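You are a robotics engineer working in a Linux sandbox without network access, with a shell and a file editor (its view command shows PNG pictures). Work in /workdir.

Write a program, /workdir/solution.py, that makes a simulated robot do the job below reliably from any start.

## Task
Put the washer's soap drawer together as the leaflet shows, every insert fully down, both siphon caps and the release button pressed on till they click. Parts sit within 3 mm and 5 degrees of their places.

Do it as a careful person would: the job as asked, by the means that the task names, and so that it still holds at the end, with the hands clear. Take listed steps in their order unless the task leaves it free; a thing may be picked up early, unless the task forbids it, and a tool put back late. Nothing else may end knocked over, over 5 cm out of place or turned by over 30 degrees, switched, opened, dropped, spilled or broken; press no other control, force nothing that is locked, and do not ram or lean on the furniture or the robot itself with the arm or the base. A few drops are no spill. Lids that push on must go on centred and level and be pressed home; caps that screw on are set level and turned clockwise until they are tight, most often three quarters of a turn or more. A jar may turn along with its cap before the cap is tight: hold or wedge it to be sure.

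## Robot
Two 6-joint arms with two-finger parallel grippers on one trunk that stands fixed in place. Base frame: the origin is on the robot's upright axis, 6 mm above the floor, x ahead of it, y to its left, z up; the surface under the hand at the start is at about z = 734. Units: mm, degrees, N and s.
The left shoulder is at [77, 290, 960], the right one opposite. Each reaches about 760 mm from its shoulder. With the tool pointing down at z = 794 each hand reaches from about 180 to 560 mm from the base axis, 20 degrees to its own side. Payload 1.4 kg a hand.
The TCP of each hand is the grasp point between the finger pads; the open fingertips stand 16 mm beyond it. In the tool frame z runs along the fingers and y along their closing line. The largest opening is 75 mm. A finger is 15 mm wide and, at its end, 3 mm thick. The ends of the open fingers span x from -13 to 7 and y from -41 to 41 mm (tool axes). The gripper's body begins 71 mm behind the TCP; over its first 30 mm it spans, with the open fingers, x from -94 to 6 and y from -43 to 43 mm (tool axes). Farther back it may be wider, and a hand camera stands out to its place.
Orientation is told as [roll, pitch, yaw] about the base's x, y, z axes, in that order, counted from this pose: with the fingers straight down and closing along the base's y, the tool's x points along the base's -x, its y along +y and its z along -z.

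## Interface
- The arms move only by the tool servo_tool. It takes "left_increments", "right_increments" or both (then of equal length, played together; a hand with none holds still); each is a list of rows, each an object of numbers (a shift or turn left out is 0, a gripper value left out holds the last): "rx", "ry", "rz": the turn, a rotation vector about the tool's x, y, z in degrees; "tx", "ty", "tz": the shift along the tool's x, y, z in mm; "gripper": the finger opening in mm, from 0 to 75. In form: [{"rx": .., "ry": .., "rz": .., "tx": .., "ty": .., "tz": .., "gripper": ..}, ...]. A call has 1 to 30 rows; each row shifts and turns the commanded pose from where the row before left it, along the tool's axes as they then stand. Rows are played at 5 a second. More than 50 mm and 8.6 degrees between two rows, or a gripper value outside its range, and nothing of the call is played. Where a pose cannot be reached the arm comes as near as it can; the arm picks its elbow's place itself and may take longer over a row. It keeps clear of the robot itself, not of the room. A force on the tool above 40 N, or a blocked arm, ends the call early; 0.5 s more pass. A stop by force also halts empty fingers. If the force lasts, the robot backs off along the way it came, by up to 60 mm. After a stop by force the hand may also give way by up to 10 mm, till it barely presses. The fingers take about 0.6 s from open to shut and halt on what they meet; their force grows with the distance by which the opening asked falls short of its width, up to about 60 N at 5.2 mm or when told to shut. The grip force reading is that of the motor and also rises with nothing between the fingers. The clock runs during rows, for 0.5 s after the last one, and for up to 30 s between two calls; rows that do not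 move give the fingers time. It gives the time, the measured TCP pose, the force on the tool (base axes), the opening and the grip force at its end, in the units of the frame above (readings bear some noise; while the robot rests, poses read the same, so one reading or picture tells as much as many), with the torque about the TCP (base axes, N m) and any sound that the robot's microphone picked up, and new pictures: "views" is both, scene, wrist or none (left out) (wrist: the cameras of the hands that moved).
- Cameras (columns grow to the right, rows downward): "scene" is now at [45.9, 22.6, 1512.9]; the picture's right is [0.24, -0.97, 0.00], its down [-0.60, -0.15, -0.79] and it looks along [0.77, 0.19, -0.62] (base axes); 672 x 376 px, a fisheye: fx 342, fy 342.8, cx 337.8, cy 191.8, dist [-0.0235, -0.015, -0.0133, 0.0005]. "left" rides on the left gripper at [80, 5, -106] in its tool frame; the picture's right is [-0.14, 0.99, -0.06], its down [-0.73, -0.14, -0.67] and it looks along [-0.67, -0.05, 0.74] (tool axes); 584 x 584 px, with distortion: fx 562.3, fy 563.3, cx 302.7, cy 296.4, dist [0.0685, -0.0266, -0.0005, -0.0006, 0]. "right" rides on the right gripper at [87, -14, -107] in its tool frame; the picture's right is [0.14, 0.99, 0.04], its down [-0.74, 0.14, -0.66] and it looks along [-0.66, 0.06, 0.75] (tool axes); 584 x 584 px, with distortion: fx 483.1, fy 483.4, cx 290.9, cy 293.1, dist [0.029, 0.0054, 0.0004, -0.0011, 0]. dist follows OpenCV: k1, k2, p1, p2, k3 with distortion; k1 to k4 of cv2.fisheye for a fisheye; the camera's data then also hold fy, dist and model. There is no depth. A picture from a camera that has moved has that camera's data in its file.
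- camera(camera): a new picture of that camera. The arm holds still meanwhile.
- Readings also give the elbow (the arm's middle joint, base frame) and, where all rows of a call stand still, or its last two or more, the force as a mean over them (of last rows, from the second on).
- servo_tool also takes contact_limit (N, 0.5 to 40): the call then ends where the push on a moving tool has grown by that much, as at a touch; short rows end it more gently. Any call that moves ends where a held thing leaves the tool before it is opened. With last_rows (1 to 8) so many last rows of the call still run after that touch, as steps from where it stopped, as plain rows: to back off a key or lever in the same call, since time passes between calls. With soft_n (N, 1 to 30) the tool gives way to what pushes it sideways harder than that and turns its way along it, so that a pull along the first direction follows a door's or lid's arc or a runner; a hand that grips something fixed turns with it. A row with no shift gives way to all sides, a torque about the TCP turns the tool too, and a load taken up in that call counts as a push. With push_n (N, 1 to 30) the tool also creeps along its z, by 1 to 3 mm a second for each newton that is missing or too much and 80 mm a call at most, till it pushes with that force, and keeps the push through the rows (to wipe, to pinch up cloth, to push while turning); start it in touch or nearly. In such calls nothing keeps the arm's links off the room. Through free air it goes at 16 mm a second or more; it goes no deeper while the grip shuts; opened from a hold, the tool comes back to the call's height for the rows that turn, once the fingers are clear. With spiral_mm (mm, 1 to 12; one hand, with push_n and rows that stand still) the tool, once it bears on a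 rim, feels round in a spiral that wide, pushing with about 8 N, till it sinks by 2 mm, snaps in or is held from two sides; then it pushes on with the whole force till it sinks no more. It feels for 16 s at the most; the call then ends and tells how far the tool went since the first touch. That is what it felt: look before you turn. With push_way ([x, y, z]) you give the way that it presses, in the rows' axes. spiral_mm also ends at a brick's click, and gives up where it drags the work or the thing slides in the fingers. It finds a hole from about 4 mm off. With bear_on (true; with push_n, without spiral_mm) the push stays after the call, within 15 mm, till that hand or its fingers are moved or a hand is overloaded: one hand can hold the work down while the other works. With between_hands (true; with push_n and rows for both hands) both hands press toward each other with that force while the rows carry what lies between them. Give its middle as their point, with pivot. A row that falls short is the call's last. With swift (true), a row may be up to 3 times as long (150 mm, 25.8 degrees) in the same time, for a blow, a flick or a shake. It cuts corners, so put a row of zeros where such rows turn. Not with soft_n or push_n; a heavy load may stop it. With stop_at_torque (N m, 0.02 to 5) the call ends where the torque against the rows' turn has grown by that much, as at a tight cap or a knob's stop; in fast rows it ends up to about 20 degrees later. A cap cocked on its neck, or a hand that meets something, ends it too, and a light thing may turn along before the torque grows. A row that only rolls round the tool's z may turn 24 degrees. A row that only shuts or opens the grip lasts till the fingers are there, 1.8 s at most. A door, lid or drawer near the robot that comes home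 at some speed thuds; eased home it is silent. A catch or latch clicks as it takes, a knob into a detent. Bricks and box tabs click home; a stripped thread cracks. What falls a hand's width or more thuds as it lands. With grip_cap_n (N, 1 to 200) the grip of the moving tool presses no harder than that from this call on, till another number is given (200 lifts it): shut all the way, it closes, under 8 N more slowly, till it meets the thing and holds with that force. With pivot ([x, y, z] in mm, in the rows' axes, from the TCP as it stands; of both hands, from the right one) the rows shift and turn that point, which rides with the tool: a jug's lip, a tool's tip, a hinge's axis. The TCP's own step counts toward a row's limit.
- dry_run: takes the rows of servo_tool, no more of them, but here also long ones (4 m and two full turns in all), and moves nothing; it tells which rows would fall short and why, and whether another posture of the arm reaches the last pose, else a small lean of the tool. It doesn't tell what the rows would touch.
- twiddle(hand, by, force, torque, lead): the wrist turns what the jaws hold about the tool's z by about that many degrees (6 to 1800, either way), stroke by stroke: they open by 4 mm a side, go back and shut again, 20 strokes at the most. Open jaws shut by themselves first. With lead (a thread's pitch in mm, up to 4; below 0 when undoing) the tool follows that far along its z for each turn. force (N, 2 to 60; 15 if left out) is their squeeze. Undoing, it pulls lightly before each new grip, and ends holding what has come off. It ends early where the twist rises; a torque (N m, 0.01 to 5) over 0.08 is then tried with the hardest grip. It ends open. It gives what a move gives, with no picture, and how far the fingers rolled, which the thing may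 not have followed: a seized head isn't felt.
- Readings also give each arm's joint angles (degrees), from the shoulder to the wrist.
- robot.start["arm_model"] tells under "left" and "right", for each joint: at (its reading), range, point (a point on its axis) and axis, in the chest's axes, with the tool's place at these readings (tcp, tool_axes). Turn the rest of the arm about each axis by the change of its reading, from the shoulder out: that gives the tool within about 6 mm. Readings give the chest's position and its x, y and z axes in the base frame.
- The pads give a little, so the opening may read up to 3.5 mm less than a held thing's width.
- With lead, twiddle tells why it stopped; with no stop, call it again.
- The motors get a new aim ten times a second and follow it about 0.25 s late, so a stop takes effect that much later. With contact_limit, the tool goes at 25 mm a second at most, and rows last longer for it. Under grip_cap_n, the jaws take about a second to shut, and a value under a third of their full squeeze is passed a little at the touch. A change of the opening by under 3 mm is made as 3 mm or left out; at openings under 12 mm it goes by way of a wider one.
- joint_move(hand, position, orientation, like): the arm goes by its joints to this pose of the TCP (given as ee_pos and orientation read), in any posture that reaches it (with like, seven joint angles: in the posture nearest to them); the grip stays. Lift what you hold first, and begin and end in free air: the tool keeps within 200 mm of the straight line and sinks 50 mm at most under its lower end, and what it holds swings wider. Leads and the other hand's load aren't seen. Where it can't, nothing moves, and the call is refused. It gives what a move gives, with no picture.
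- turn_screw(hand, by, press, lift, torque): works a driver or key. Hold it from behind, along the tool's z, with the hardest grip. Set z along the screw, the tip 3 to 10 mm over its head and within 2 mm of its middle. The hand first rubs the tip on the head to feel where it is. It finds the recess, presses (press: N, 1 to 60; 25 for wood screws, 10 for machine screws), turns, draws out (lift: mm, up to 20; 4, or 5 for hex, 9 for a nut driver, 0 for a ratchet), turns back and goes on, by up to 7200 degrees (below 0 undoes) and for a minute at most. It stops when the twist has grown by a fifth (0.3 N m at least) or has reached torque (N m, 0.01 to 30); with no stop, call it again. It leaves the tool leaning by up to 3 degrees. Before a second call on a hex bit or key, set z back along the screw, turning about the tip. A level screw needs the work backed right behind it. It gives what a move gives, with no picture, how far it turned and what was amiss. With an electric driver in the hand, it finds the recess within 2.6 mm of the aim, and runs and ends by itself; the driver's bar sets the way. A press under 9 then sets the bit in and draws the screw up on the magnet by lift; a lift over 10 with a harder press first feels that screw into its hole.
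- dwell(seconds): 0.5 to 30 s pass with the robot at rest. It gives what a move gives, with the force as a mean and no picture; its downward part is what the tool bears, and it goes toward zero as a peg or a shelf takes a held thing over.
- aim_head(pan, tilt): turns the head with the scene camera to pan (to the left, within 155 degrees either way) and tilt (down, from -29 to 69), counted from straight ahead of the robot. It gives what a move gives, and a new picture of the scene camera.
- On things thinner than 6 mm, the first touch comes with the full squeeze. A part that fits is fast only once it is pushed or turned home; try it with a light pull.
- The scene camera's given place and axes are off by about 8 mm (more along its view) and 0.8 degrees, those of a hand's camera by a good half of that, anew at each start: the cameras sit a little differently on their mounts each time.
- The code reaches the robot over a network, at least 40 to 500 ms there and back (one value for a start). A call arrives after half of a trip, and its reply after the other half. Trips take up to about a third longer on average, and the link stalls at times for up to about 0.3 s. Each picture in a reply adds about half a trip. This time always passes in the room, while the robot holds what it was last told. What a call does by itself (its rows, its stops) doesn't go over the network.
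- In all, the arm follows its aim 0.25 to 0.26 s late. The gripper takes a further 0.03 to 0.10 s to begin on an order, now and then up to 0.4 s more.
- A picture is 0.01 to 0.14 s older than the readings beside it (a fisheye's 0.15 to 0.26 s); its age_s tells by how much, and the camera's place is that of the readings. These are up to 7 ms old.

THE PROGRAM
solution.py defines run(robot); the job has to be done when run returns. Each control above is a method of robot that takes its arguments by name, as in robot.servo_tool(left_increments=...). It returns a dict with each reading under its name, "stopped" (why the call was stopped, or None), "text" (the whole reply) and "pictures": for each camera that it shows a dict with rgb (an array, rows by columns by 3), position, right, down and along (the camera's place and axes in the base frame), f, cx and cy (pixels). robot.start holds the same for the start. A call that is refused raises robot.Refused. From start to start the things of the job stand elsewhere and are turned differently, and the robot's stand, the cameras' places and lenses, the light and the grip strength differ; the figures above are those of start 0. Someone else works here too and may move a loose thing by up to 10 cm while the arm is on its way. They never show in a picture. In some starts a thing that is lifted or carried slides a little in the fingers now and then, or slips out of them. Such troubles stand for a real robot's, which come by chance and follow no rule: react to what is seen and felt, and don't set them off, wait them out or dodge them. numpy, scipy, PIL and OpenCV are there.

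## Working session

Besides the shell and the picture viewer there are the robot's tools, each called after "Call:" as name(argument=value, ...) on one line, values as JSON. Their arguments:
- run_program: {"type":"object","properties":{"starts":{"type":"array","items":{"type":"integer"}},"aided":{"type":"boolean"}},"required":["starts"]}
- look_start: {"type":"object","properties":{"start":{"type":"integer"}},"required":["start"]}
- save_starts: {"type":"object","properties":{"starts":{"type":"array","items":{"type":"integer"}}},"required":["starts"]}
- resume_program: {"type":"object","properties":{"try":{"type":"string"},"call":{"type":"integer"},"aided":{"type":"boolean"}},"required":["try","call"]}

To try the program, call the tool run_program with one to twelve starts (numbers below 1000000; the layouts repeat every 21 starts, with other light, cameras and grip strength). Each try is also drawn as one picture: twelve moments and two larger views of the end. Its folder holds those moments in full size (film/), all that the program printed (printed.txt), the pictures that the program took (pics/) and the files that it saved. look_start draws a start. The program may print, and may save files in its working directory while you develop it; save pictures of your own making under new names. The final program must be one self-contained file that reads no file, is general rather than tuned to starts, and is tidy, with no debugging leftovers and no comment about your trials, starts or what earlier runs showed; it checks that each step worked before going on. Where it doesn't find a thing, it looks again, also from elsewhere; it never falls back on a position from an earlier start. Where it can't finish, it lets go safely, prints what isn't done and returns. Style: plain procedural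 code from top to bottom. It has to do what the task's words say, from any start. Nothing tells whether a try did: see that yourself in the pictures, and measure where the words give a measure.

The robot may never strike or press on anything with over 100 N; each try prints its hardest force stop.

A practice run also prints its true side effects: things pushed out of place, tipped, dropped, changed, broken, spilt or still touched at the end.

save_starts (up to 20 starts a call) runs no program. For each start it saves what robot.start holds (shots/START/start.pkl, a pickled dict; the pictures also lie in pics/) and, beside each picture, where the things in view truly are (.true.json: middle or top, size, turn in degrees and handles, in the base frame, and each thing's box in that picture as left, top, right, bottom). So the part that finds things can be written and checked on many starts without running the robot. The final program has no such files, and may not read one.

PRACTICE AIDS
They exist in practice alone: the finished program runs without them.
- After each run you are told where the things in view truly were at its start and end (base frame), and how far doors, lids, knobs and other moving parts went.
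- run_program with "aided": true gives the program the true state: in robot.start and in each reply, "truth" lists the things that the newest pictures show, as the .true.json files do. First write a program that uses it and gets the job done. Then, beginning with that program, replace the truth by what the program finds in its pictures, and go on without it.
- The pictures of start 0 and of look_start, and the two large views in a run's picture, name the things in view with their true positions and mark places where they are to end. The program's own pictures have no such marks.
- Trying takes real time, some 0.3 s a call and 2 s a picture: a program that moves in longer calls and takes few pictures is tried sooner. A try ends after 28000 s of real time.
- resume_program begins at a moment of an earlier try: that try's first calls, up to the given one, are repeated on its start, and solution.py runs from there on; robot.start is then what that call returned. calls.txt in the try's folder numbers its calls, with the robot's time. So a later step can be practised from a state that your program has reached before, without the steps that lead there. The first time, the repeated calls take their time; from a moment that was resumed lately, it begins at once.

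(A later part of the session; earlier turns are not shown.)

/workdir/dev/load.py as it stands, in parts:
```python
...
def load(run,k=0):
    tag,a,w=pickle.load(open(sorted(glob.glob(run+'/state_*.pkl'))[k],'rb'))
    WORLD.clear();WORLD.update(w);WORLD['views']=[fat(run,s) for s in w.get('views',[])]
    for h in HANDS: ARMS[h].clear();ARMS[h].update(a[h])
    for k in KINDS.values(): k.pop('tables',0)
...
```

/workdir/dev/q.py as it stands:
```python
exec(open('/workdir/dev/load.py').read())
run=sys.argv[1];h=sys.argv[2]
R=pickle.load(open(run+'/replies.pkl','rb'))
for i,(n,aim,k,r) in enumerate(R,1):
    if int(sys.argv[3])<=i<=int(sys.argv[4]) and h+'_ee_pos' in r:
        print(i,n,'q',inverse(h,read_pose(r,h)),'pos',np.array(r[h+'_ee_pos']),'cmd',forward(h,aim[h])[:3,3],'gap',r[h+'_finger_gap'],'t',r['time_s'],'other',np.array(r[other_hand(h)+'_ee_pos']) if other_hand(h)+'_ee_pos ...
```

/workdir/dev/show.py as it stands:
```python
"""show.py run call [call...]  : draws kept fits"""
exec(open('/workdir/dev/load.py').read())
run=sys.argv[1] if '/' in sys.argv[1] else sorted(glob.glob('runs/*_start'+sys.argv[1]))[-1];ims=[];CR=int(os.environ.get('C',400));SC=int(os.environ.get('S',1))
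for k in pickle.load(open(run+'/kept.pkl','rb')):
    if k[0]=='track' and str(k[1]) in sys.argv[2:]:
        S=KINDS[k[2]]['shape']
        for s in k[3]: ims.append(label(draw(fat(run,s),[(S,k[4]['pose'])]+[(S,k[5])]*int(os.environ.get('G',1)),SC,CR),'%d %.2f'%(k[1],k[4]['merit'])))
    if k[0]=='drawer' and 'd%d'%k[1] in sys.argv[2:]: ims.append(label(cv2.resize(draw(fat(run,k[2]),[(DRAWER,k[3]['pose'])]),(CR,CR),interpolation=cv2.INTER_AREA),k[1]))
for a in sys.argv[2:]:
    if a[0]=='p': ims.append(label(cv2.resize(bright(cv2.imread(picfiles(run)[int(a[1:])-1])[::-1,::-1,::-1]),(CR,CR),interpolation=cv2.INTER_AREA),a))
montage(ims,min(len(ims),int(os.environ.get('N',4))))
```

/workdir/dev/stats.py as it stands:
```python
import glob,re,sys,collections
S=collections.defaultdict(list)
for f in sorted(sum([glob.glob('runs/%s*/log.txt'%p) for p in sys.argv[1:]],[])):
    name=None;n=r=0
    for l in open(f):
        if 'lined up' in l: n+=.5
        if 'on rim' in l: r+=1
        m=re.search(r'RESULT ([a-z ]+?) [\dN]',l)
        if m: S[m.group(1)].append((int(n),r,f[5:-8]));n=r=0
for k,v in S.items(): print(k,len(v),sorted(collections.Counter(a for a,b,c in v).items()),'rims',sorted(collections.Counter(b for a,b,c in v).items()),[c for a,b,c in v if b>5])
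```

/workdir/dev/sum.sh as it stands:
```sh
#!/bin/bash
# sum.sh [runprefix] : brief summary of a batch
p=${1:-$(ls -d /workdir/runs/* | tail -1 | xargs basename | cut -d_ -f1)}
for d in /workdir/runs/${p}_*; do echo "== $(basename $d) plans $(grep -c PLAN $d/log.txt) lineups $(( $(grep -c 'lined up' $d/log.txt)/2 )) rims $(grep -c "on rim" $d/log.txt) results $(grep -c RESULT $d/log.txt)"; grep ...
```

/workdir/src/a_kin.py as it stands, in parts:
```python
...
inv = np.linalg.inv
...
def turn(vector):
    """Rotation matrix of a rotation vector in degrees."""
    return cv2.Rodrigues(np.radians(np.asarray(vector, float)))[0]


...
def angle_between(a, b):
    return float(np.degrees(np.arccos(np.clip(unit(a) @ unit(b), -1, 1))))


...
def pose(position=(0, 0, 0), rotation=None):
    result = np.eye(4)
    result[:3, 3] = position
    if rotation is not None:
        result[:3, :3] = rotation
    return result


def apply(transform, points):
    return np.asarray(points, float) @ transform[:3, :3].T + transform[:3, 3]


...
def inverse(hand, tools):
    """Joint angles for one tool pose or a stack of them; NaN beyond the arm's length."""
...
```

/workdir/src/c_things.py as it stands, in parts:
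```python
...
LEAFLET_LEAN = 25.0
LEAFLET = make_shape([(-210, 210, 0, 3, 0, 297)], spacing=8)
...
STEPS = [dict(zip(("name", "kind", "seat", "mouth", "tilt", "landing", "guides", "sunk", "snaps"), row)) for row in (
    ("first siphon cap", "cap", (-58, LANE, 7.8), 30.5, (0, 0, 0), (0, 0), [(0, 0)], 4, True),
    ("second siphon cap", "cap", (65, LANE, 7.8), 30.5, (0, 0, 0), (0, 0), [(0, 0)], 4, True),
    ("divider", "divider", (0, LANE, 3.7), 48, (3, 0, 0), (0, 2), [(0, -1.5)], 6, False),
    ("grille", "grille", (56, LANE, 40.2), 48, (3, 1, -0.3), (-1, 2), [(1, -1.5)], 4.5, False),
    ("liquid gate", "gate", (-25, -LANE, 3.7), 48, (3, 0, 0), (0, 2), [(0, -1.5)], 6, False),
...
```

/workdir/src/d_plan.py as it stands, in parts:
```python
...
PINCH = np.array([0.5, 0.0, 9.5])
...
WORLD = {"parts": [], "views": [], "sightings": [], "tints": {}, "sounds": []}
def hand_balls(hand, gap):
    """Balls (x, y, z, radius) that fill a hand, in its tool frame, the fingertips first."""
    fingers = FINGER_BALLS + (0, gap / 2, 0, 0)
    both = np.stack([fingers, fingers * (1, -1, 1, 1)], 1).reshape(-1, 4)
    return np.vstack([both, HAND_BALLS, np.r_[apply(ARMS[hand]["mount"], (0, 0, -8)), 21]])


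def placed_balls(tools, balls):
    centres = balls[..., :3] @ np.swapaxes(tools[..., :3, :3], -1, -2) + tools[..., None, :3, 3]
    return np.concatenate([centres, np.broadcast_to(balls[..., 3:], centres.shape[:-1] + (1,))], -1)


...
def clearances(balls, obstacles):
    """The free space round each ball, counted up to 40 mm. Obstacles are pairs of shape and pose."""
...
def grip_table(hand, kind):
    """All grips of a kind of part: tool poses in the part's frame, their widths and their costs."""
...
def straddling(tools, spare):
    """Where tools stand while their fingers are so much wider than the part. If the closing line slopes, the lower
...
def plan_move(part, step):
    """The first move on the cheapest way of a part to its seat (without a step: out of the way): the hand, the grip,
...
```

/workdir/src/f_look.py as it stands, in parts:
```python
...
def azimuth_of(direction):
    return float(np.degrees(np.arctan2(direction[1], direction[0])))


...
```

Call:
run_program(starts=[3012,2036,4011,4012,4013,4014,4015,4016,4017,4018,4019,4021], aided=true)

```text
start 3012: the program ran to its end; ended at 898 s after 487 calls; force stops 0; side effects: none; picture: runs/034_start3012/film.png
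truly, at the start (base frame, mm): grey divider middle [457.0, 84.0, 787.0], turned 79.0 degrees; green liquid gate middle [564.0, 32.0, 787.0], turned 69.0 degrees; yellow strainer middle [438.0, -344.0, 787.0], turned 66.0 degrees; blue grille middle [489.0, -485.0, 768.0], turned -44.0 degrees; front panel middle [499.0, 176.0, 789.0], turned -115.0 degrees; blue siphon cap middle [588.0, -302.0, 764.0], turned 50.0 degrees; blue siphon cap middle [569.0, -374.0, 764.0], turned -120.0 degrees; orange release button middle [403.0, -472.0, 763.0], turned -7.0 degrees
truly, at the end (base frame, mm): grey divider middle [484.0, -159.0, 791.0], turned 86.0 degrees; green liquid gate middle [428.0, -130.0, 791.0], turned 86.0 degrees; yellow strainer middle [420.0, -240.0, 791.0], turned 86.0 degrees; blue grille middle [480.0, -216.0, 808.0], turned 87.0 degrees; front panel middle [463.0, -37.0, 790.0], turned -94.0 degrees; blue siphon cap middle [488.0, -102.0, 778.0], turned -110.0 degrees; orange release button middle [446.0, -285.0, 799.0], turned -29.0 degrees; soap drawer middle [454.0, -169.0, 780.0], turned -94.0 degrees; drawer work board middle [495.0, -160.0, 757.0], turned -94.0 degrees
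The soap drawer is put together.
calls 487 pics 103 sim 898 real 1259 wait 874 mem 243

start 2036: the program ran to its end; ended at 421 s after 186 calls; force stops 0; side effects: none; picture: runs/034_start2036/film.png
truly, at the start (base frame, mm): green liquid gate middle [560.0, 136.0, 790.0], turned 92.0 degrees; yellow strainer middle [382.0, -417.0, 784.0], turned 126.0 degrees; blue grille middle [549.0, -414.0, 771.0], turned 105.0 degrees; front panel middle [563.0, 199.0, 792.0], turned -81.0 degrees; blue siphon cap middle [615.0, -258.0, 767.0], turned 131.0 degrees; orange release button middle [395.0, -220.0, 754.0], turned 180.0 degrees; soap drawer middle [488.0, -98.0, 783.0], turned -88.0 degrees; drawer work board middle [527.0, -85.0, 760.0], turned -88.0 degrees
truly, at the end (base frame, mm): green liquid gate middle [560.0, 136.0, 790.0], turned 92.0 degrees; yellow strainer middle [382.0, -417.0, 784.0], turned 126.0 degrees; blue grille middle [549.0, -414.0, 771.0], turned 105.0 degrees; front panel middle [563.0, 199.0, 792.0], turned -81.0 degrees; blue siphon cap middle [783.0, 106.0, 755.0], turned 4.0 degrees; orange release button middle [395.0, -220.0, 754.0], turned 180.0 degrees
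Stopped because the second siphon cap cannot be gripped where it lies. Not done: second siphon cap, divider, grille, liquid gate, strainer, release button, front panel.
calls 186 pics 44 sim 421 real 642 wait 295 mem 243

start 4011: the program ran to its end; ended at 804 s after 450 calls; force stops 0; side effects: none; picture: runs/034_start4011/film.png
truly, at the start (base frame, mm): grey divider middle [515.0, 223.0, 784.0], turned -86.0 degrees; green liquid gate middle [420.0, 195.0, 784.0], turned -105.0 degrees; yellow strainer middle [394.0, -291.0, 784.0], turned 13.0 degrees; blue grille middle [547.0, -324.0, 764.0], turned 18.0 degrees; front panel middle [520.0, 337.0, 786.0], turned 139.0 degrees; blue siphon cap middle [489.0, 191.0, 761.0], turned 123.0 degrees; blue siphon cap middle [555.0, -238.0, 761.0], turned -161.0 degrees; orange release button middle [466.0, -212.0, 760.0], turned -131.0 degrees; soap drawer middle [450.0, -14.0, 777.0], turned -86.0 degrees; drawer work board middle [489.0, 0.0, 754.0], turned -86.0 degrees
truly, at the end (base frame, mm): grey divider middle [478.0, -1.0, 788.0], turned -87.0 degrees; green liquid gate middle [418.0, 20.0, 788.0], turned -87.0 degrees; yellow strainer middle [425.0, -89.0, 788.0], turned 94.0 degrees; blue grille middle [482.0, -57.0, 804.0], turned 93.0 degrees; front panel middle [441.0, 118.0, 787.0], turned -86.0 degrees; blue siphon cap middle [475.0, 57.0, 775.0], turned -27.0 degrees; orange release button middle [457.0, -130.0, 796.0], turned -174.0 degrees
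The soap drawer is put together.
calls 450 pics 103 sim 804 real 1197 wait 810 mem 243

start 4012: the program ran to its end; ended at 939 s after 465 calls; force stops 0; side effects: none; picture: runs/034_start4012/film.png
truly, at the start (base frame, mm): grey divider middle [454.0, 224.0, 791.0], turned 97.0 degrees; green liquid gate middle [558.0, 236.0, 791.0], turned 97.0 degrees; yellow strainer middle [426.0, -277.0, 785.0], turned 109.0 degrees; blue grille middle [627.0, -194.0, 772.0], turned 32.0 degrees; front panel middle [444.0, 279.0, 793.0], turned -46.0 degrees; blue siphon cap middle [658.0, 280.0, 756.0], turned -6.0 degrees; blue siphon cap middle [557.0, -153.0, 768.0], turned 157.0 degrees; orange release button middle [518.0, -164.0, 767.0], turned 38.0 degrees
truly, at the end (base frame, mm): grey divider middle [534.0, 11.0, 795.0], turned 97.0 degrees; green liquid gate middle [473.0, 29.0, 795.0], turned 97.0 degrees; yellow strainer middle [486.0, -80.0, 795.0], turned 97.0 degrees; blue grille middle [541.0, -44.0, 812.0], turned 97.0 degrees; front panel middle [490.0, 128.0, 794.0], turned -83.0 degrees; blue siphon cap middle [527.0, 69.0, 782.0], turned 161.0 degrees
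The soap drawer is put together.
calls 465 pics 102 sim 939 real 1271 wait 882 mem 243

start 4013: the program ran to its end; ended at 887 s after 480 calls; force stops 0; side effects: none; picture: runs/034_start4013/film.png
truly, at the start (base frame, mm): grey divider middle [557.0, 159.0, 790.0], turned 80.0 degrees; green liquid gate middle [447.0, 152.0, 790.0], turned 93.0 degrees; yellow strainer middle [429.0, -378.0, 790.0], turned 100.0 degrees; blue grille middle [633.0, -352.0, 771.0], turned 12.0 degrees; front panel middle [507.0, 271.0, 792.0], turned -65.0 degrees; blue siphon cap middle [566.0, 236.0, 767.0], turned 128.0 degrees; blue siphon cap middle [514.0, 105.0, 767.0], turned -147.0 degrees; orange release button middle [400.0, -313.0, 754.0], turned -117.0 degrees; soap drawer middle [485.0, -56.0, 783.0], turned -86.0 degrees; drawer work board middle [525.0, -43.0, 760.0], turned -86.0 degrees
truly, at the end (base frame, mm): grey divider middle [514.0, -44.0, 794.0], turned 94.0 degrees; green liquid gate middle [454.0, -22.0, 794.0], turned 94.0 degrees; yellow strainer middle [461.0, -132.0, 794.0], turned 93.0 degrees; blue grille middle [517.0, -98.0, 811.0], turned 94.0 degrees; front panel middle [477.0, 75.0, 793.0], turned -86.0 degrees; blue siphon cap middle [510.0, 15.0, 781.0], turned 170.0 degrees; orange release button middle [492.0, -173.0, 802.0], turned 139.0 degrees
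The soap drawer is put together.
calls 480 pics 102 sim 887 real 1211 wait 828 mem 243

start 4014: the program ran to its end; ended at 924 s after 449 calls; force stops 0; side effects: none; picture: runs/034_start4014/film.png
truly, at the start (base frame, mm): grey divider middle [416.0, 261.0, 788.0], turned 77.0 degrees; green liquid gate middle [516.0, 222.0, 788.0], turned 92.0 degrees; yellow strainer middle [468.0, -283.0, 788.0], turned -69.0 degrees; blue grille middle [554.0, -236.0, 768.0], turned -178.0 degrees; front panel middle [540.0, 337.0, 790.0], turned 43.0 degrees; blue siphon cap middle [554.0, -9.0, 765.0], turned 21.0 degrees; blue siphon cap middle [620.0, -171.0, 765.0], turned -135.0 degrees; orange release button middle [398.0, -234.0, 764.0], turned 169.0 degrees; soap drawer middle [454.0, 10.0, 781.0], turned -87.0 degrees; drawer work board middle [493.0, 24.0, 758.0], turned -87.0 degrees
truly, at the end (base frame, mm): grey divider middle [483.0, 23.0, 792.0], turned 93.0 degrees; green liquid gate middle [422.0, 45.0, 792.0], turned 93.0 degrees; yellow strainer middle [429.0, -65.0, 792.0], turned -87.0 degrees; blue grille middle [486.0, -32.0, 808.0], turned -87.0 degrees; front panel middle [446.0, 142.0, 791.0], turned -87.0 degrees; blue siphon cap middle [479.0, 81.0, 779.0], turned -45.0 degrees
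The soap drawer is put together.
calls 449 pics 99 sim 923 real 1253 wait 875 mem 244

start 4015: the program ran to its end; ended at 1409 s after 728 calls; force stops 0; side effects: none; picture: runs/034_start4015/film.png
truly, at the start (base frame, mm): grey divider middle [482.0, 218.0, 785.0], turned 96.0 degrees; green liquid gate middle [572.0, 171.0, 785.0], turned 78.0 degrees; yellow strainer middle [409.0, -362.0, 785.0], turned 179.0 degrees; blue grille middle [500.0, -276.0, 766.0], turned 2.0 degrees; front panel middle [494.0, 264.0, 787.0], turned 101.0 degrees; blue siphon cap middle [646.0, -205.0, 756.0], turned 8.0 degrees; orange release button middle [359.0, -307.0, 752.0], turned 92.0 degrees; soap drawer middle [484.0, -35.0, 778.0], turned -96.0 degrees; drawer work board middle [525.0, -28.0, 755.0], turned -96.0 degrees
truly, at the end (base frame, mm): grey divider middle [514.0, -28.0, 789.0], turned 84.0 degrees; green liquid gate middle [459.0, 3.0, 789.0], turned 84.0 degrees; yellow strainer middle [448.0, -106.0, 789.0], turned -96.0 degrees; blue grille middle [508.0, -82.0, 806.0], turned 84.0 degrees; front panel middle [497.0, 96.0, 788.0], turned -96.0 degrees; blue siphon cap middle [520.0, 30.0, 776.0], turned 31.0 degrees; orange release button middle [472.0, -152.0, 797.0], turned 29.0 degrees
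The soap drawer is put together.
calls 728 pics 157 sim 1408 real 1856 wait 1391 mem 243

start 4016: the program ran to its end; ended at 1310 s after 800 calls; force stops 0; side effects: none; picture: runs/034_start4016/film.png
truly, at the start (base frame, mm): grey divider middle [460.0, 130.0, 789.0], turned 84.0 degrees; green liquid gate middle [557.0, 160.0, 789.0], turned 95.0 degrees; yellow strainer middle [411.0, -398.0, 782.0], turned 18.0 degrees; blue grille middle [649.0, -397.0, 769.0], turned -136.0 degrees; front panel middle [555.0, 223.0, 791.0], turned -126.0 degrees; blue siphon cap middle [561.0, 116.0, 766.0], turned 145.0 degrees; blue siphon cap middle [670.0, -306.0, 766.0], turned -100.0 degrees; orange release button middle [517.0, -276.0, 765.0], turned -5.0 degrees
truly, at the end (base frame, mm): grey divider middle [525.0, -63.0, 793.0], turned 94.0 degrees; green liquid gate middle [464.0, -43.0, 793.0], turned 95.0 degrees; yellow strainer middle [473.0, -153.0, 793.0], turned 94.0 degrees; blue grille middle [529.0, -119.0, 809.0], turned 95.0 degrees; front panel middle [485.0, 55.0, 792.0], turned -85.0 degrees; blue siphon cap middle [520.0, -5.0, 780.0], turned -142.0 degrees; orange release button middle [505.0, -193.0, 801.0], turned -37.0 degrees
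The soap drawer is put together.
calls 800 pics 187 sim 1310 real 1940 wait 1487 mem 244

start 4017: the program ran to its end; ended at 969 s after 505 calls; force stops 0; side effects: none; picture: runs/034_start4017/film.png
truly, at the start (base frame, mm): grey divider middle [448.0, 190.0, 779.0], turned 100.0 degrees; green liquid gate middle [547.0, 151.0, 779.0], turned 73.0 degrees; yellow strainer middle [489.0, -285.0, 779.0], turned 40.0 degrees; blue grille middle [583.0, -380.0, 760.0], turned -27.0 degrees; front panel middle [602.0, 282.0, 781.0], turned -19.0 degrees; blue siphon cap middle [577.0, -103.0, 756.0], turned 69.0 degrees; blue siphon cap middle [414.0, 111.0, 756.0], turned -88.0 degrees; orange release button middle [446.0, -436.0, 743.0], turned 44.0 degrees
truly, at the end (base frame, mm): yellow strainer middle [449.0, -134.0, 783.0], turned 91.0 degrees; blue grille middle [507.0, -103.0, 800.0], turned 91.0 degrees; front panel middle [475.0, 72.0, 782.0], turned -89.0 degrees; blue siphon cap middle [505.0, 10.0, 770.0], turned -47.0 degrees
The soap drawer is put together.
calls 505 pics 113 sim 969 real 1322 wait 928 mem 243

start 4018: the program ran to its end; ended at 1104 s after 566 calls; force stops 0; side effects: none; picture: runs/034_start4018/film.png
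truly, at the start (base frame, mm): grey divider middle [575.0, 63.0, 792.0], turned 100.0 degrees; green liquid gate middle [466.0, 88.0, 792.0], turned 88.0 degrees; yellow strainer middle [444.0, -522.0, 780.0], turned 137.0 degrees; blue grille middle [546.0, -421.0, 773.0], turned 177.0 degrees; front panel middle [447.0, 183.0, 794.0], turned 21.0 degrees; blue siphon cap middle [632.0, -245.0, 769.0], turned -94.0 degrees; blue siphon cap middle [522.0, -324.0, 769.0], turned 169.0 degrees; orange release button middle [436.0, -451.0, 768.0], turned -101.0 degrees; soap drawer middle [482.0, -144.0, 785.0], turned -92.0 degrees; drawer work board middle [523.0, -135.0, 762.0], turned -92.0 degrees
truly, at the end (base frame, mm): grey divider middle [513.0, -134.0, 796.0], turned 88.0 degrees; green liquid gate middle [455.0, -107.0, 796.0], turned 88.0 degrees; yellow strainer middle [450.0, -217.0, 796.0], turned 88.0 degrees; blue grille middle [510.0, -190.0, 813.0], turned -92.0 degrees; front panel middle [488.0, -12.0, 795.0], turned -92.0 degrees; orange release button middle [478.0, -261.0, 804.0], turned -132.0 degrees; soap drawer middle [483.0, -145.0, 785.0], turned -92.0 degrees
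The soap drawer is put together.
calls 566 pics 121 sim 1104 real 1434 wait 1013 mem 244

start 4019: the program ran to its end; ended at 3616 s after 1074 calls; force stops 0; side effects: none; picture: runs/034_start4019/film.png
truly, at the start (base frame, mm): grey divider middle [500.0, 60.0, 779.0], turned -84.0 degrees; green liquid gate middle [620.0, 56.0, 779.0], turned 76.0 degrees; yellow strainer middle [416.0, -393.0, 779.0], turned 28.0 degrees; blue grille middle [603.0, -509.0, 759.0], turned -6.0 degrees; front panel middle [593.0, 154.0, 781.0], turned 61.0 degrees; blue siphon cap middle [528.0, -531.0, 756.0], turned -179.0 degrees; orange release button middle [415.0, -452.0, 755.0], turned 21.0 degrees
truly, at the end (base frame, mm): grey divider middle [545.0, -182.0, 783.0], turned -96.0 degrees; green liquid gate middle [490.0, -151.0, 783.0], turned 84.0 degrees; yellow strainer middle [478.0, -260.0, 783.0], turned 83.0 degrees; blue grille middle [540.0, -237.0, 799.0], turned 84.0 degrees; front panel middle [529.0, -58.0, 782.0], turned -96.0 degrees; orange release button middle [502.0, -306.0, 791.0], turned 60.0 degrees; soap drawer middle [515.0, -190.0, 772.0], turned -96.0 degrees
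The soap drawer is put together.
calls 1074 pics 371 sim 3616 real 3760 wait 2201 mem 250

start 4021: the program ran to its end; ended at 956 s after 553 calls; force stops 0; side effects: none; picture: runs/034_start4021/film.png
truly, at the start (base frame, mm): grey divider middle [553.0, 168.0, 790.0], turned -106.0 degrees; green liquid gate middle [465.0, 141.0, 790.0], turned -87.0 degrees; yellow strainer middle [327.0, -240.0, 785.0], turned 128.0 degrees; blue grille middle [535.0, -418.0, 771.0], turned -31.0 degrees; front panel middle [425.0, 230.0, 792.0], turned 109.0 degrees; blue siphon cap middle [463.0, -371.0, 767.0], turned 160.0 degrees; orange release button middle [324.0, -174.0, 754.0], turned 76.0 degrees; soap drawer middle [453.0, -73.0, 783.0], turned -96.0 degrees; drawer work board middle [494.0, -66.0, 760.0], turned -96.0 degrees
truly, at the end (base frame, mm): grey divider middle [483.0, -65.0, 794.0], turned -96.0 degrees; green liquid gate middle [427.0, -34.0, 794.0], turned -96.0 degrees; yellow strainer middle [416.0, -143.0, 794.0], turned 84.0 degrees; blue grille middle [477.0, -120.0, 811.0], turned 84.0 degrees; front panel middle [468.0, 58.0, 793.0], turned -96.0 degrees; blue siphon cap middle [490.0, -7.0, 781.0], turned 167.0 degrees; orange release button middle [440.0, -189.0, 802.0], turned -7.0 degrees
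The soap drawer is put together.
calls 553 pics 115 sim 956 real 1323 wait 920 mem 242
```

```bash
cd /workdir && bash dev/sum.sh 034 | cut -c1-140 | uniq | head -70; python dev/stats.py 034; grep -E "PLAN|TROUBLE|RESULT|down|gripped|inspect|!!" runs/034_start2036/log.txt | cut -c1-150 | head -32
```

```text
== 034_start2036 plans 5 lineups 1 rims 0 results 1
51/15 TROUBLE the fingers missed the cap
76/19 TROUBLE the fingers missed the cap
170/37 TROUBLE the second siphon cap cannot be gripped where it lies
172/38 TROUBLE the second siphon cap cannot be gripped where it lies
174/39 TROUBLE the second siphon cap cannot be gripped where it lies
176/40 TROUBLE the second siphon cap cannot be gripped where it lies
178/41 TROUBLE the second siphon cap cannot be gripped where it lies
180/42 TROUBLE the second siphon cap cannot be gripped where it lies
182/43 TROUBLE the second siphon cap cannot be gripped where it lies
184/44 TROUBLE the second siphon cap cannot be gripped where it lies
== 034_start3012 plans 13 lineups 8 rims 6 results 8
431/91 TROUBLE the fingers missed the panel
== 034_start4011 plans 12 lineups 8 rims 6 results 8
385/88 !! stopped in row 4 (left hand): the held thing left the tool; the commanded pose is now the measured one []
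385/88 TROUBLE the left arm was stopped: stopped in row 4 (left hand): the held thing left the tool; the commanded pose is now the measured 
385/88 TROUBLE the panel is not where it should be
== 034_start4012 plans 13 lineups 8 rims 5 results 8
== 034_start4013 plans 13 lineups 8 rims 4 results 8
414/87 !! stopped in row 7 (left hand): the held thing left the tool; the commanded pose is now the measured one []
414/87 TROUBLE the left arm was stopped: stopped in row 7 (left hand): the held thing left the tool; the commanded pose is now the measured 
414/87 TROUBLE the panel is not where it should be
== 034_start4014 plans 12 lineups 8 rims 5 results 8
== 034_start4015 plans 19 lineups 11 rims 16 results 8
53/15 TROUBLE the fingers missed the cap
194/39 TROUBLE the cap is not where it should be
== 034_start4016 plans 15 lineups 14 rims 30 results 8
48/17 TROUBLE the fingers missed the cap
169/34 TROUBLE the fingers missed the cap
547/131 TROUBLE the grille does not go in
731/172 !! stopped in row 6 (left hand): the held thing left the tool; the commanded pose is now the measured one []
731/172 TROUBLE the left arm was stopped: stopped in row 6 (left hand): the held thing left the tool; the commanded pose is now the measured
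731/172 TROUBLE the panel is not where it should be
== 034_start4017 plans 12 lineups 9 rims 10 results 8
== 034_start4018 plans 14 lineups 9 rims 10 results 8
127/29 !! stopped in row 23 (right hand): the held thing left the tool; the commanded pose is now the measured one []
127/29 TROUBLE the right arm was stopped: stopped in row 23 (right hand): the held thing left the tool; the commanded pose is now the measur
127/29 TROUBLE the cap is not where it should be
== 034_start4019 plans 14 lineups 8 rims 4 results 8
159/32 TROUBLE the cap is not where it should be
469/96 TROUBLE the panel is not where it should be
596/158 TROUBLE the right arm was stopped: out of reach
608/161 TROUBLE the panel is not where it should be
741/226 TROUBLE the panel is not where it should be
784/246 TROUBLE the panel is not where it should be
860/283 TROUBLE the panel is not where it should be
== 034_start4021 plans 14 lineups 8 rims 8 results 8
344/77 !! stopped in row 7 (right hand): the held thing left the tool; the commanded pose is now the measured one []
344/77 TROUBLE the right arm was stopped: stopped in row 7 (right hand): the held thing left the tool; the commanded pose is now the measure
344/77 TROUBLE the button is not where it should be
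483/100 !! stopped in row 16 (left hand): the held thing left the tool; the commanded pose is now the measured one []
483/100 TROUBLE the left arm was stopped: stopped in row 16 (left hand): the held thing left the tool; the commanded pose is now the measure
483/100 TROUBLE the panel is not where it should be
first siphon cap 12 [(1, 12)] rims [(0, 10), (1, 2)] []
second siphon cap 11 [(1, 11)] rims [(0, 10), (1, 1)] []
divider 11 [(1, 8), (2, 2), (4, 1)] rims [(0, 7), (1, 1), (5, 2), (12, 1)] ['034_start4015']
grille 11 [(1, 9), (2, 1), (6, 1)] rims [(1, 7), (2, 2), (7, 1), (21, 1)] ['034_start4016', '034_start4017']
liquid gate 11 [(1, 11)] rims [(0, 8), (1, 3)] []
strainer 11 [(1, 11)] rims [(1, 11)] []
release button 11 [(1, 11)] rims [(0, 10), (2, 1)] []
front panel 11 [(1, 11)] rims [(2, 10), (3, 1)] []
31/14 inspect cap 0.63 [ 0.9  1.5 -0.1  0.   0.  -0.6]
31/14 PLAN first siphon cap cap left False False 42.0 [-42, 35] [697.3  85.7 754.2] [340.  139.  746.1]
49/15 gripped 0.0 [ 5.  -0.9 12.3  0.4 -1.5 -0.2]
51/15 TROUBLE the fingers missed the cap
53/16 inspect cap 0.63 [ 43.5 -16.9   0.4   0.    0.  -26.5]
55/17 inspect cap 0.6 [-2.2  0.4  0.5 -0.   0.   0.2]
57/18 inspect cap 0.55 [-2.   1.2  1.3 -0.   0.  -0.6]
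57/18 PLAN first siphon cap cap left False False 42.0 [-33, 35] [741.6  92.4 756.4] [340.  136.7 746.4]
74/19 gripped 0.0 [-2.4  0.3 -0.9 -0.  -0.3 -0. ]
76/19 TROUBLE the fingers missed the cap
78/20 inspect cap 0.62 [47.5 -4.5 -2.3 -0.  -0.  -5. ]
80/21 inspect cap 0.49 [ 0.6  3.7 -0.   0.   0.   0.2]
82/22 inspect cap 0.47 [ 1.3 -0.8 -0.8 -0.   0.   0.1]
84/23 inspect cap 0.74 [ 0.1 -0.2 -0.2  0.   0.  -0. ]
84/23 PLAN first siphon cap cap right False False 42.0 [-20, -20] [ 630.9 -266.6  766.3] [ 347.  -152.1  754.1]
97/24 gripped 14.3 [-2.7 -1.   2.2 -0.1  0.4  0.2]
104/25 down [-3.9  0.3 -0.5 -0.3  1.1  0.1] [-3.  -1.8  5.6]
110/26 inspect cap 0.78 [-0.4 -2.1 -0.  -0.  -0.  -0.9]
110/26 PLAN first siphon cap cap left False False 42.0 [-45, 35] [ 342.8 -154.1  754. ] [340.  136.7 746.4]
121/27 gripped 14.3 [ 0.  -1.5  2.8  0.4 -0.1 -0.1]
128/28 down [-4.2 -1.9 -0.7  1.   1.1 -0.5] [-3.4  2.3  4.1]
134/29 inspect cap 0.75 [ 0.9 -2.4 -0.1 -0.  -0.   5. ]
134/29 PLAN first siphon cap cap right True False 42.0 [-25, -25] [337.9 133.2 746. ] [518.8 -26.8 765.9]
142/30 gripped 14.5 [-1.3 -0.1  2.  -0.7 -0.4  0.1]
161/34 !! None ['heard: snap']
168/36 RESULT first siphon cap 0.69 [ 0.2  0.  -0.   0.1  0.   0. ] ['snap']
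170/37 inspect cap 0.64 [-1.4  0.2 -0.6 -0.  -0.   0.5]
170/37 TROUBLE the second siphon cap cannot be gripped where it lies
172/38 inspect cap 0.65 [ 0.1  0.2 -0.1  0.   0.   0.2]
172/38 TROUBLE the second siphon cap cannot be gripped where it lies
174/39 inspect cap 0.58 [ 1.5 -2.3  1.4  0.  -0.   0.8]
174/39 TROUBLE the second siphon cap cannot be gripped where it lies
```

```bash
cd /workdir && awk -F/ '$1>=31 && $1<=76' runs/034_start2036/log.txt | grep -E "take|descend|gripped|sloping|regis" | cut -c1-130; python dev/q.py runs/034_start2036 left 32 50 | cut -c1-125;  python dev/q.py runs/034_start2036 left 58 75 | cut -c1-125; python dev/show.py runs/034_start2036 p14 p15 p16 p19
```

```text
31/14   registered 0.79 85 [ 0.5  1.1 -0.1 -0.1  0.1 -0. ]
33/15   registered 0.62 116 [-1.1 -0.4  0.1 -0.  -0.   0.2]
33/15 take cap 0.55 98 [ 0.4 -0.1  0.3  0.1  0.  -0.5]
36/15   descend [ 1.2 -1.8  5.7] 3.73
46/15   sloping 24.8 [-1.4 -0.   7.5  0.7  0.3  0. ] [-3.5  1.3  4.3]
48/15   sloping 18.9 [ 0.2 -1.   8.9  0.6 -0.2 -0.1] [ 0.9 -0.8  2.3]
49/15 gripped 0.0 [ 5.  -0.9 12.3  0.4 -1.5 -0.2]
53/16   registered 0.77 98 [ 0.6  0.3  0.8  0.1  0.  -0.1]
55/17   registered 0.8 72 [ 0.2  0.   0.2  0.1  0.  -0.1]
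57/18   registered 0.78 63 [ 0.3  0.   0.3  0.   0.  -0. ]
59/19   registered 0.52 24 [ 0.2 -0.  -0.1 -0.1 -0.   0. ]
59/19 take cap 0.59 98 [ 3.3  0.9 -0.6  0.1  0.   2.1]
61/19   descend [ 0.4 -1.5  4.6] 3.33
69/19   sloping 24.8 [-3.6 -0.   7.8  0.1  0.4  0. ] [-4.5  1.5  3.9]
73/19   sloping 18.9 [-1.5 -0.   6.1 -0.1 -0.4  0. ] [-7.6  1.8  4.1]
74/19 gripped 0.0 [-2.4  0.3 -0.9 -0.  -0.3 -0. ]
32 servo_tool q [-11.   74.   45.3  19.7 -41.  -73.3] pos [689.3  98.6 785.7] cmd [686.9 100.8 772.4] gap 42.1 t 125.5 other 
34 servo_tool q [-10.9  75.6  46.3  16.2 -42.  -73.9] pos [690.3  97.6 771. ] cmd [682.5 100.4 746. ] gap 42.1 t 128.1 other 
35 servo_tool q [-10.9  75.6  46.4  16.1 -42.  -73.8] pos [690.3  97.  771. ] cmd [684.3  98.5 750. ] gap 42.1 t 129.2 other 
36 servo_tool q [-10.9  75.8  46.   16.4 -42.1 -74. ] pos [690.4  97.2 770.6] cmd [682.8  98.7 745.6] gap 41.9 t 130.3 other 
37 servo_tool q [-10.9  75.6  45.9  16.9 -41.8 -74.6] pos [690.4  97.7 772. ] cmd [689.7 100.9 768.5] gap 42.1 t 131.7 other 
38 servo_tool q [-10.9  75.6  45.7  17.2 -41.8 -74.6] pos [690.3  97.5 772. ] cmd [689.1 101.9 769.1] gap 42.1 t 132.8 other 
39 servo_tool q [-10.9  75.6  45.5  17.9 -41.4 -74.7] pos [689.7  98.9 771.9] cmd [688.7 103.  768. ] gap 42.1 t 134.0 other 
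40 servo_tool q [-10.9  75.5  45.1  18.  -41.  -74.6] pos [692.3  99.4 775.3] cmd [690.8  98.4 774.3] gap 32.0 t 135.3 other 
41 servo_tool q [-10.9  76.1  44.6  18.4 -41.1 -74.7] pos [691.1  99.7 770.6] cmd [686.4 100.2 754.2] gap 32.0 t 136.4 other 
42 servo_tool q [-10.9  76.1  44.8  18.2 -41.  -74.6] pos [690.5  99.8 768.9] cmd [685.  100.6 749.6] gap 32.0 t 137.6 other 
43 servo_tool q [-11.   76.2  44.8  18.3 -41.  -74.7] pos [690.3  99.4 768.9] cmd [684.4 100.7 747.9] gap 32.0 t 138.7 other 
44 servo_tool q [-11.   76.2  44.8  18.2 -41.  -74.6] pos [690.2  99.1 768.6] cmd [682.9 101.  743.5] gap 32.0 t 139.9 other 
45 servo_tool q [-11.   76.1  45.   18.  -41.  -74.6] pos [690.2  99.4 768.3] cmd [680.9 101.4 737.5] gap 32.0 t 141.0 other 
46 servo_tool q [-10.9  76.3  45.1  17.8 -41.2 -74.5] pos [689.7  99.3 766.5] cmd [680.9 101.4 737.5] gap 24.8 t 142.4 other 
47 servo_tool q [-11.   76.5  44.6  18.1 -41.2 -74.6] pos [690.1  98.8 766.8] cmd [683.5 100.2 745.5] gap 24.8 t 143.6 other 
48 servo_tool q [-11.   76.4  44.9  17.4 -41.2 -74.7] pos [691.3  98.4 767.9] cmd [683.5 100.2 745.5] gap 18.9 t 145.0 other 
49 servo_tool q [-10.9  76.6  44.3  16.5 -41.4 -74.9] pos [696.   98.5 771.2] cmd [683.5 100.2 745.5] gap 0.0 t 146.5 other [
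50 servo_tool q [-10.8  76.7  44.1  16.3 -41.4 -75. ] pos [697.7  99.2 772.5] cmd [697.1  98.  773.6] gap 42.1 t 147.8 other 
58 servo_tool q [-11.   78.9  38.2  14.3 -33.4 -75.5] pos [730.9 112.2 787.9] cmd [734.6 112.6 785. ] gap 42.1 t 172.2 other 
60 servo_tool q [-11.2  80.4  39.2  10.5 -32.3 -74.1] pos [733.  112.2 773. ] cmd [725.3 114.5 743.6] gap 42.1 t 174.7 other 
61 servo_tool q [-11.2  80.4  39.4  10.1 -32.3 -74. ] pos [733.4 112.3 773.3] cmd [726.5 112.9 749.2] gap 42.1 t 175.8 other 
62 servo_tool q [-11.3  80.3  39.3  10.2 -32.2 -74.2] pos [733.8 112.1 774.5] cmd [732.9 115.2 771.7] gap 42.1 t 176.9 other 
63 servo_tool q [-11.2  80.3  39.3  10.2 -32.2 -74.2] pos [733.8 112.3 774.5] cmd [732.4 116.  771.4] gap 42.1 t 178.0 other 
64 servo_tool q [-11.2  80.3  39.3  10.2 -32.1 -74.1] pos [734.  112.6 774.3] cmd [731.1 117.1 769.7] gap 42.1 t 179.2 other 
65 servo_tool q [-11.3  80.4  39.2  10.3 -32.  -74.2] pos [733.9 112.4 774.1] cmd [730.2 118.  768.1] gap 41.9 t 180.3 other 
66 servo_tool q [-11.3  80.3  39.3  11.1 -31.6 -74.2] pos [732.  113.9 771.6] cmd [734.9 111.6 776.3] gap 32.0 t 181.8 other 
67 servo_tool q [-11.2  80.4  39.9  10.  -32.  -74.2] pos [732.4 113.8 770.2] cmd [725.5 114.7 747.8] gap 32.0 t 183.0 other 
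68 servo_tool q [-11.2  80.4  39.8  10.  -32.  -74.2] pos [732.5 114.1 770.2] cmd [725.8 114.6 746.4] gap 32.0 t 184.1 other 
69 servo_tool q [-11.2  80.6  39.8  10.  -32.  -74.1] pos [731.9 113.9 767.8] cmd [725.8 114.6 746.4] gap 24.8 t 185.4 other 
70 servo_tool q [-11.2  80.6  39.8   9.9 -32.  -74.1] pos [731.8 113.8 767.7] cmd [725.2 114.7 744. ] gap 24.8 t 186.6 other 
71 servo_tool q [-11.2  80.7  39.8   9.9 -32.  -74.2] pos [732.  113.6 767.6] cmd [723.7 115.  739.4] gap 24.8 t 187.7 other 
72 servo_tool q [-11.2  80.7  39.8   9.7 -32.  -74.2] pos [732.3 113.9 767.3] cmd [721.6 115.4 733. ] gap 24.8 t 188.8 other 
73 servo_tool q [-11.1  81.2  39.6   8.8 -32.1 -74.2] pos [734.  113.9 766. ] cmd [721.6 115.4 733. ] gap 18.9 t 190.2 other 
74 servo_tool q [-11.1  81.9  39.8   8.1 -32.1 -74.2] pos [733.1 114.2 759. ] cmd [721.6 115.4 733. ] gap 0.0 t 191.7 other [
75 servo_tool q [-11.   81.7  39.1   5.2 -31.6 -74.8] pos [745.3 115.  774.7] cmd [734.1 113.4 761.2] gap 41.4 t 193.1 other 
```

View /tmp/m.png

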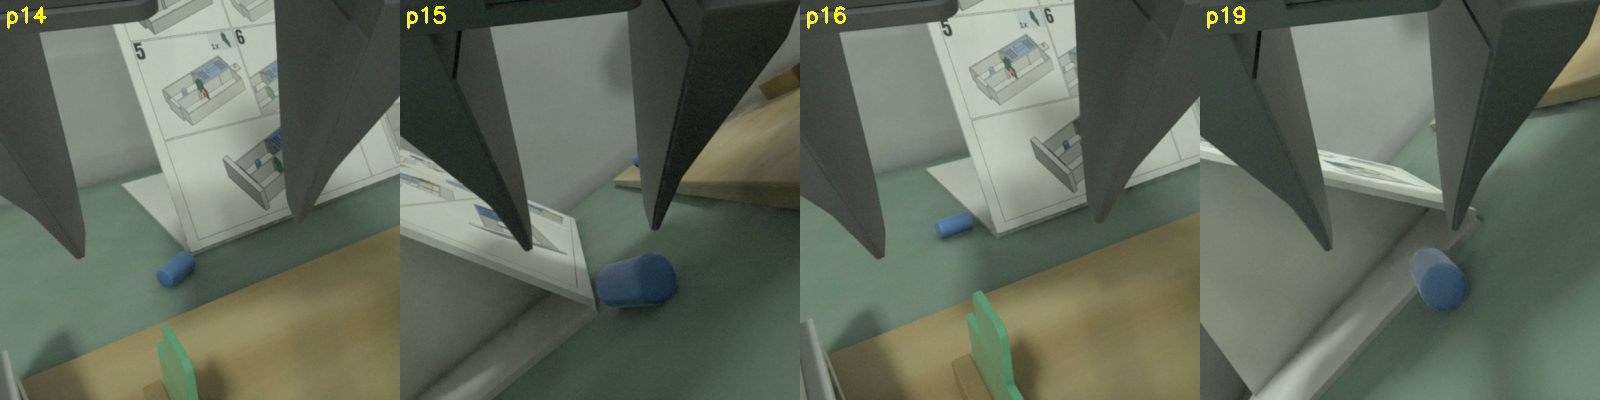

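```bash
cd /workdir && sed -n 262,296p src/d_plan.py; grep -h -E "PLAN (first|second)" runs/0[23]*/log.txt | awk '{gsub(/[\[\],]/," "); if ($14>660) print}' | wc -l; grep -E "PLAN (first|second)" runs/0[23]*/log.txt | awk '{l=$0; gsub(/[\[\],]/," "); if ($14>660) print l}' | sed 's/siphon cap cap//; s/runs.//; s/.log.txt//' | cut -c1-105; cat dev/slope.py | head -30
```

```text
    for h, hands in enumerate((HANDS, HANDS[::-1])):
        choices = [], []
        for hand, costs, ways in zip(hands, (taking[h], onward[1 - h]), choices):
            some = np.arange(0, len(costs), 3) + costs.reshape(-1, 3).argmin(1)
            for g in some[np.argsort(costs[some])[:30]]:
                tools = meetings @ grips[g]
                cost = costs[g] + (posture_cost(hand, tools) + posture_cost(hand, tools @ STAND_OFF)) / 2
                ways.append((g, np.where(tools[:, 2, 2] < 0, cost, np.inf),
                             placed_balls(grips[g], hand_balls(hand, min(widths[g] + 20, WIDE_OPEN)))))
        for first, first_cost, first_balls in choices[0]:
            for second, second_cost, second_balls in choices[1]:
                fingers = ball_gap(first_balls, second_balls)
                bodies = ball_gap(first_balls[first_balls[:, 3] > 10], second_balls[second_balls[:, 3] > 10])
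                cost = first_cost + second_cost + (max(20 - fingers, 0) / 6) ** 2 + (max(70 - bodies, 0) / 15) ** 2
                if cost.min() < best[0] and fingers > 5:
                    best = cost.min(), h, first, second, meetings[cost.argmin()]
    return best


def plan_move(part, step):
    """The first move on the cheapest way of a part to its seat (without a step: out of the way): the hand, the grip,
    the fingers' opening, the part's pose for that grip and where it goes, or the move of the hand that it is passed to.
    None if there is no way."""
    kind, obstacles = part["kind"], obstacles_besides(part)
    alike, grips, widths = np.array(KINDS[kind]["alike"]), *grip_table("left", kind)[:2]
    starts, taking = plan_taking(part)
    if not np.isfinite(taking).any():
        return None
    direct, targets = np.full((2, len(grips)), np.inf), np.zeros((2, len(grips), 4, 4))
    if step:
        seats, rise = WORLD["drawer"] @ pose(step["seat"]) @ alike, OVER_DRAWER - step["seat"][2]
        seating = np.array([grip_costs(hand, kind, pose(4 * Z) @ seats, obstacles, rise, 7, 1.5) for hand in HANDS])
        tips_below = (placed_balls(grips, FINGER_BALLS) @ (0, 0, 1, -1)).min(-1) < 0
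        direct, targets = np.where(tips_below, np.inf, seating.min(1)), seats[seating.argmin(1)]
    least, onward = taking.min((1, 2)), direct.copy()
0
exec(open('/workdir/dev/load.py').read())
rows=[]
for run in sys.argv[1:]:
    if not os.path.exists(run+'/replies.pkl'): continue
    L=open(run+'/log.txt').read().split('\n');R=pickle.load(open(run+'/replies.pkl','rb'))
    for i,l in enumerate(L):
        m=re.search(r'PLAN .* (\w+) (left|right) (True|False) (True|False) ([\d.]+)',l)
        if not m: continue
        c=int(l.split('/')[0]);res='?';nd=0;d=None
        for k in L[i+1:i+16]:
            if 'descend' in k: nd+=1;d=d or int(k.split('/')[0])
            if 'missed' in k: res='MISS';break
            if 'TROUBLE' in k: res='other';break
            if ' lift' in k: res='ok';break
        if d is None: continue
        T=read_pose(R[d-1][3],m[2]);q=inverse(m[2],T)
        rows.append((m[1],round(np.degrees(np.arcsin(abs(T[2,1])))),round(np.degrees(np.arccos(-T[2,2]))),round(q[2]),float(m[5]),nd,res,run[5:],c))
for lo,hi in((0,8),(8,15),(15,25),(25,50)):
    r=[x for x in rows if lo<=x[1]<hi];print(lo,hi,len(r),'miss',sum(x[6]=='MISS' for x in r),'multi-descend',sum(x[5]>1 for x in r))
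for x in rows:
    if x[1]>=25 or x[6]=='MISS': print(*x)
```

```bash
cd /workdir && python dev/slope.py runs/028* runs/03[0124]*; cat > dev/tk2.py <<'EOF'
"""tk2.py run state-index step-index : details of the plan"""
exec(open('/workdir/dev/load.py').read())
def show(part,step):
    t=time.time();m=plan_move(part,step)
    if not m: print('none');return
    g=grip_table(m['hand'],part['kind']);T=m['start']@g[0][m['grip']];w=g[1][m['grip']]
    b=placed_balls(straddling(T,m['opening']-w),hand_balls(m['hand'],m['opening']))
    print(m['hand'],'w',w,'open',m['opening'],'skew %.0f'%angle_between(m['start'][:3,2],part['pose'][:3,2]),'slope %.0f'%np.degrees(np.arcsin(T[2,1])),'tilt %.0f'%np.degrees(np.arccos(-T[2,2])),'q',inverse(m['hand'],T),'leaflet %.1f'%clearances(b,[(LEAFLET,WORLD['leaflet'])]).min(),'pt',apply(g[0][m['grip']],PINCH),m['final'],'%.0fs'%(time.time()-t))
if __name__=='__main__':
  for run in sys.argv[1:]:
    load(run,0);p=max([p for p in WORLD['parts'] if p['kind']=='cap'],key=lambda p:p['pose'][0,3])
    L=WORLD['leaflet']@pose(rotation=turn(X*LEAFLET_LEAN))
    print(run,'cap',apply(p['pose'],14*Z),p['pose'][:3,2],'in leaflet',apply(inv(L)@p['pose'],[(0,0,0),(0,0,28)]).ravel(),'leaflet in board',(inv(WORLD['board'])@L)[:3,3],'%.1f'%azimuth_of((inv(WORLD['board'])@L)[:3,0]))
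    show(p,STEPS[0])
EOF
python dev/tk2.py runs/03[124]_start2036 $(ls -d runs/02*_start{20,125,293} runs/030_start1028 2>/dev/null)
```

```text
0 8 600 miss 7 multi-descend 3
8 15 32 miss 0 multi-descend 0
15 25 14 miss 4 multi-descend 3
25 50 24 miss 8 multi-descend 1
cap 40 40 48 42.0 1 ok 028_start260 31
cap 40 46 40 42.0 1 MISS 028_start272 31
cap 25 54 43 42.0 1 ok 028_start272 53
cap 27 50 51 42.0 1 ok 028_start277 31
cap 25 55 36 42.0 1 ok 028_start293 31
panel 5 12 107 40.0 1 MISS 030_start1018 431
strainer 28 28 99 30.0 1 ok 030_start1019 343
button 25 28 104 46.0 1 MISS 030_start1024 349
button 17 17 53 46.0 1 MISS 030_start1024 379
button 2 12 63 40.0 1 MISS 030_start1024 455
button 1 11 64 40.0 1 MISS 030_start1024 468
button 30 58 106 46.0 1 MISS 030_start1024 482
panel 1 11 68 40.0 1 MISS 030_start1026 380
cap 28 51 50 42.0 1 MISS 031_start2020 31
cap 2 38 33 54.0 1 MISS 031_start2020 59
cap 23 43 35 42.0 3 MISS 031_start2020 78
cap 23 43 35 42.0 3 MISS 031_start2020 94
cap 28 45 35 42.0 3 ok 031_start2020 112
cap 35 53 60 42.0 1 ok 031_start2021 120
cap 39 40 47 42.0 1 ok 031_start2024 31
cap 16 47 47 42.0 3 MISS 031_start2036 31
cap 30 56 49 42.0 1 ok 031_start2036 47
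cap 27 50 48 42.0 1 ok 032_start2020 31
cap 30 53 47 42.0 1 ok 032_start2036 31
strainer 28 29 105 30.0 1 ok 032_start3014 371
cap 30 56 46 42.0 1 MISS 034_start2036 31
cap 40 57 39 42.0 1 MISS 034_start2036 57
panel 1 24 93 40.0 1 MISS 034_start3012 420
cap 28 52 47 42.0 1 MISS 034_start4015 31
cap 37 38 39 42.0 1 ok 034_start4015 59
cap 7 13 57 42.0 1 MISS 034_start4016 35
cap 25 30 51 42.0 1 ok 034_start4016 53
cap 37 56 61 42.0 1 MISS 034_start4016 143
cap 31 52 39 34.0 1 ok 034_start4016 175
cap 39 40 47 42.0 1 ok 034_start4019 31
runs/031_start2036 cap [696.2  97.1 754.2] [-0.5  0.8 -0. ] in leaflet [-219.   -11.4    6.  -243.7  -24.7    5.5] leaflet in board [ 54.8 235.6  -7.3] 1.8
  plan cost 22.79
left w 16.0 open 42.0 skew 28 slope 25 tilt 54 q [ -9.7  82.2  33.   27.1 -42.6 -72.6] leaflet 19.7 pt [ 0.  0. 19.] False 4s
runs/032_start2036 cap [695.9  97.7 754. ] [-0.5  0.8 -0. ] in leaflet [-219.2  -11.2    6.5 -243.9  -24.5    6.1] leaflet in board [ 54.9 236.2  -8.3] 2.0
  plan cost 22.74
left w 16.0 open 42.0 skew 28 slope 25 tilt 54 q [ -9.7  81.8  33.8  26.7 -42.6 -72.5] leaflet 19.8 pt [ 0.  0. 19.] False 4s
runs/034_start2036 cap [695.5  98.2 754.3] [-0.5  0.8 -0. ] in leaflet [-219.3  -10.7    6.4 -244.   -23.9    6. ] leaflet in board [ 55.  236.1  -8.3] 2.1
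  plan cost 22.55
left w 16.0 open 42.0 skew 28 slope 25 tilt 54 q [ -9.6  81.5  34.3  26.5 -42.6 -72.6] leaflet 19.6 pt [ 0.  0. 19.] False 4s
runs/028_start293 cap [694.8  97.1 748.9] [-0.5  0.9 -0. ] in leaflet [-217.8   -9.6    5.4 -242.7  -22.4    4.8] leaflet in board [ 53.7 234.8  -7. ] 2.1
  plan cost 22.81
left w 16.0 open 42.0 skew 28 slope 30 tilt 56 q [-10.7  77.7  45.7  14.7 -41.6 -73.5] leaflet 12.8 pt [ 0.  0. 11.] False 4s
```

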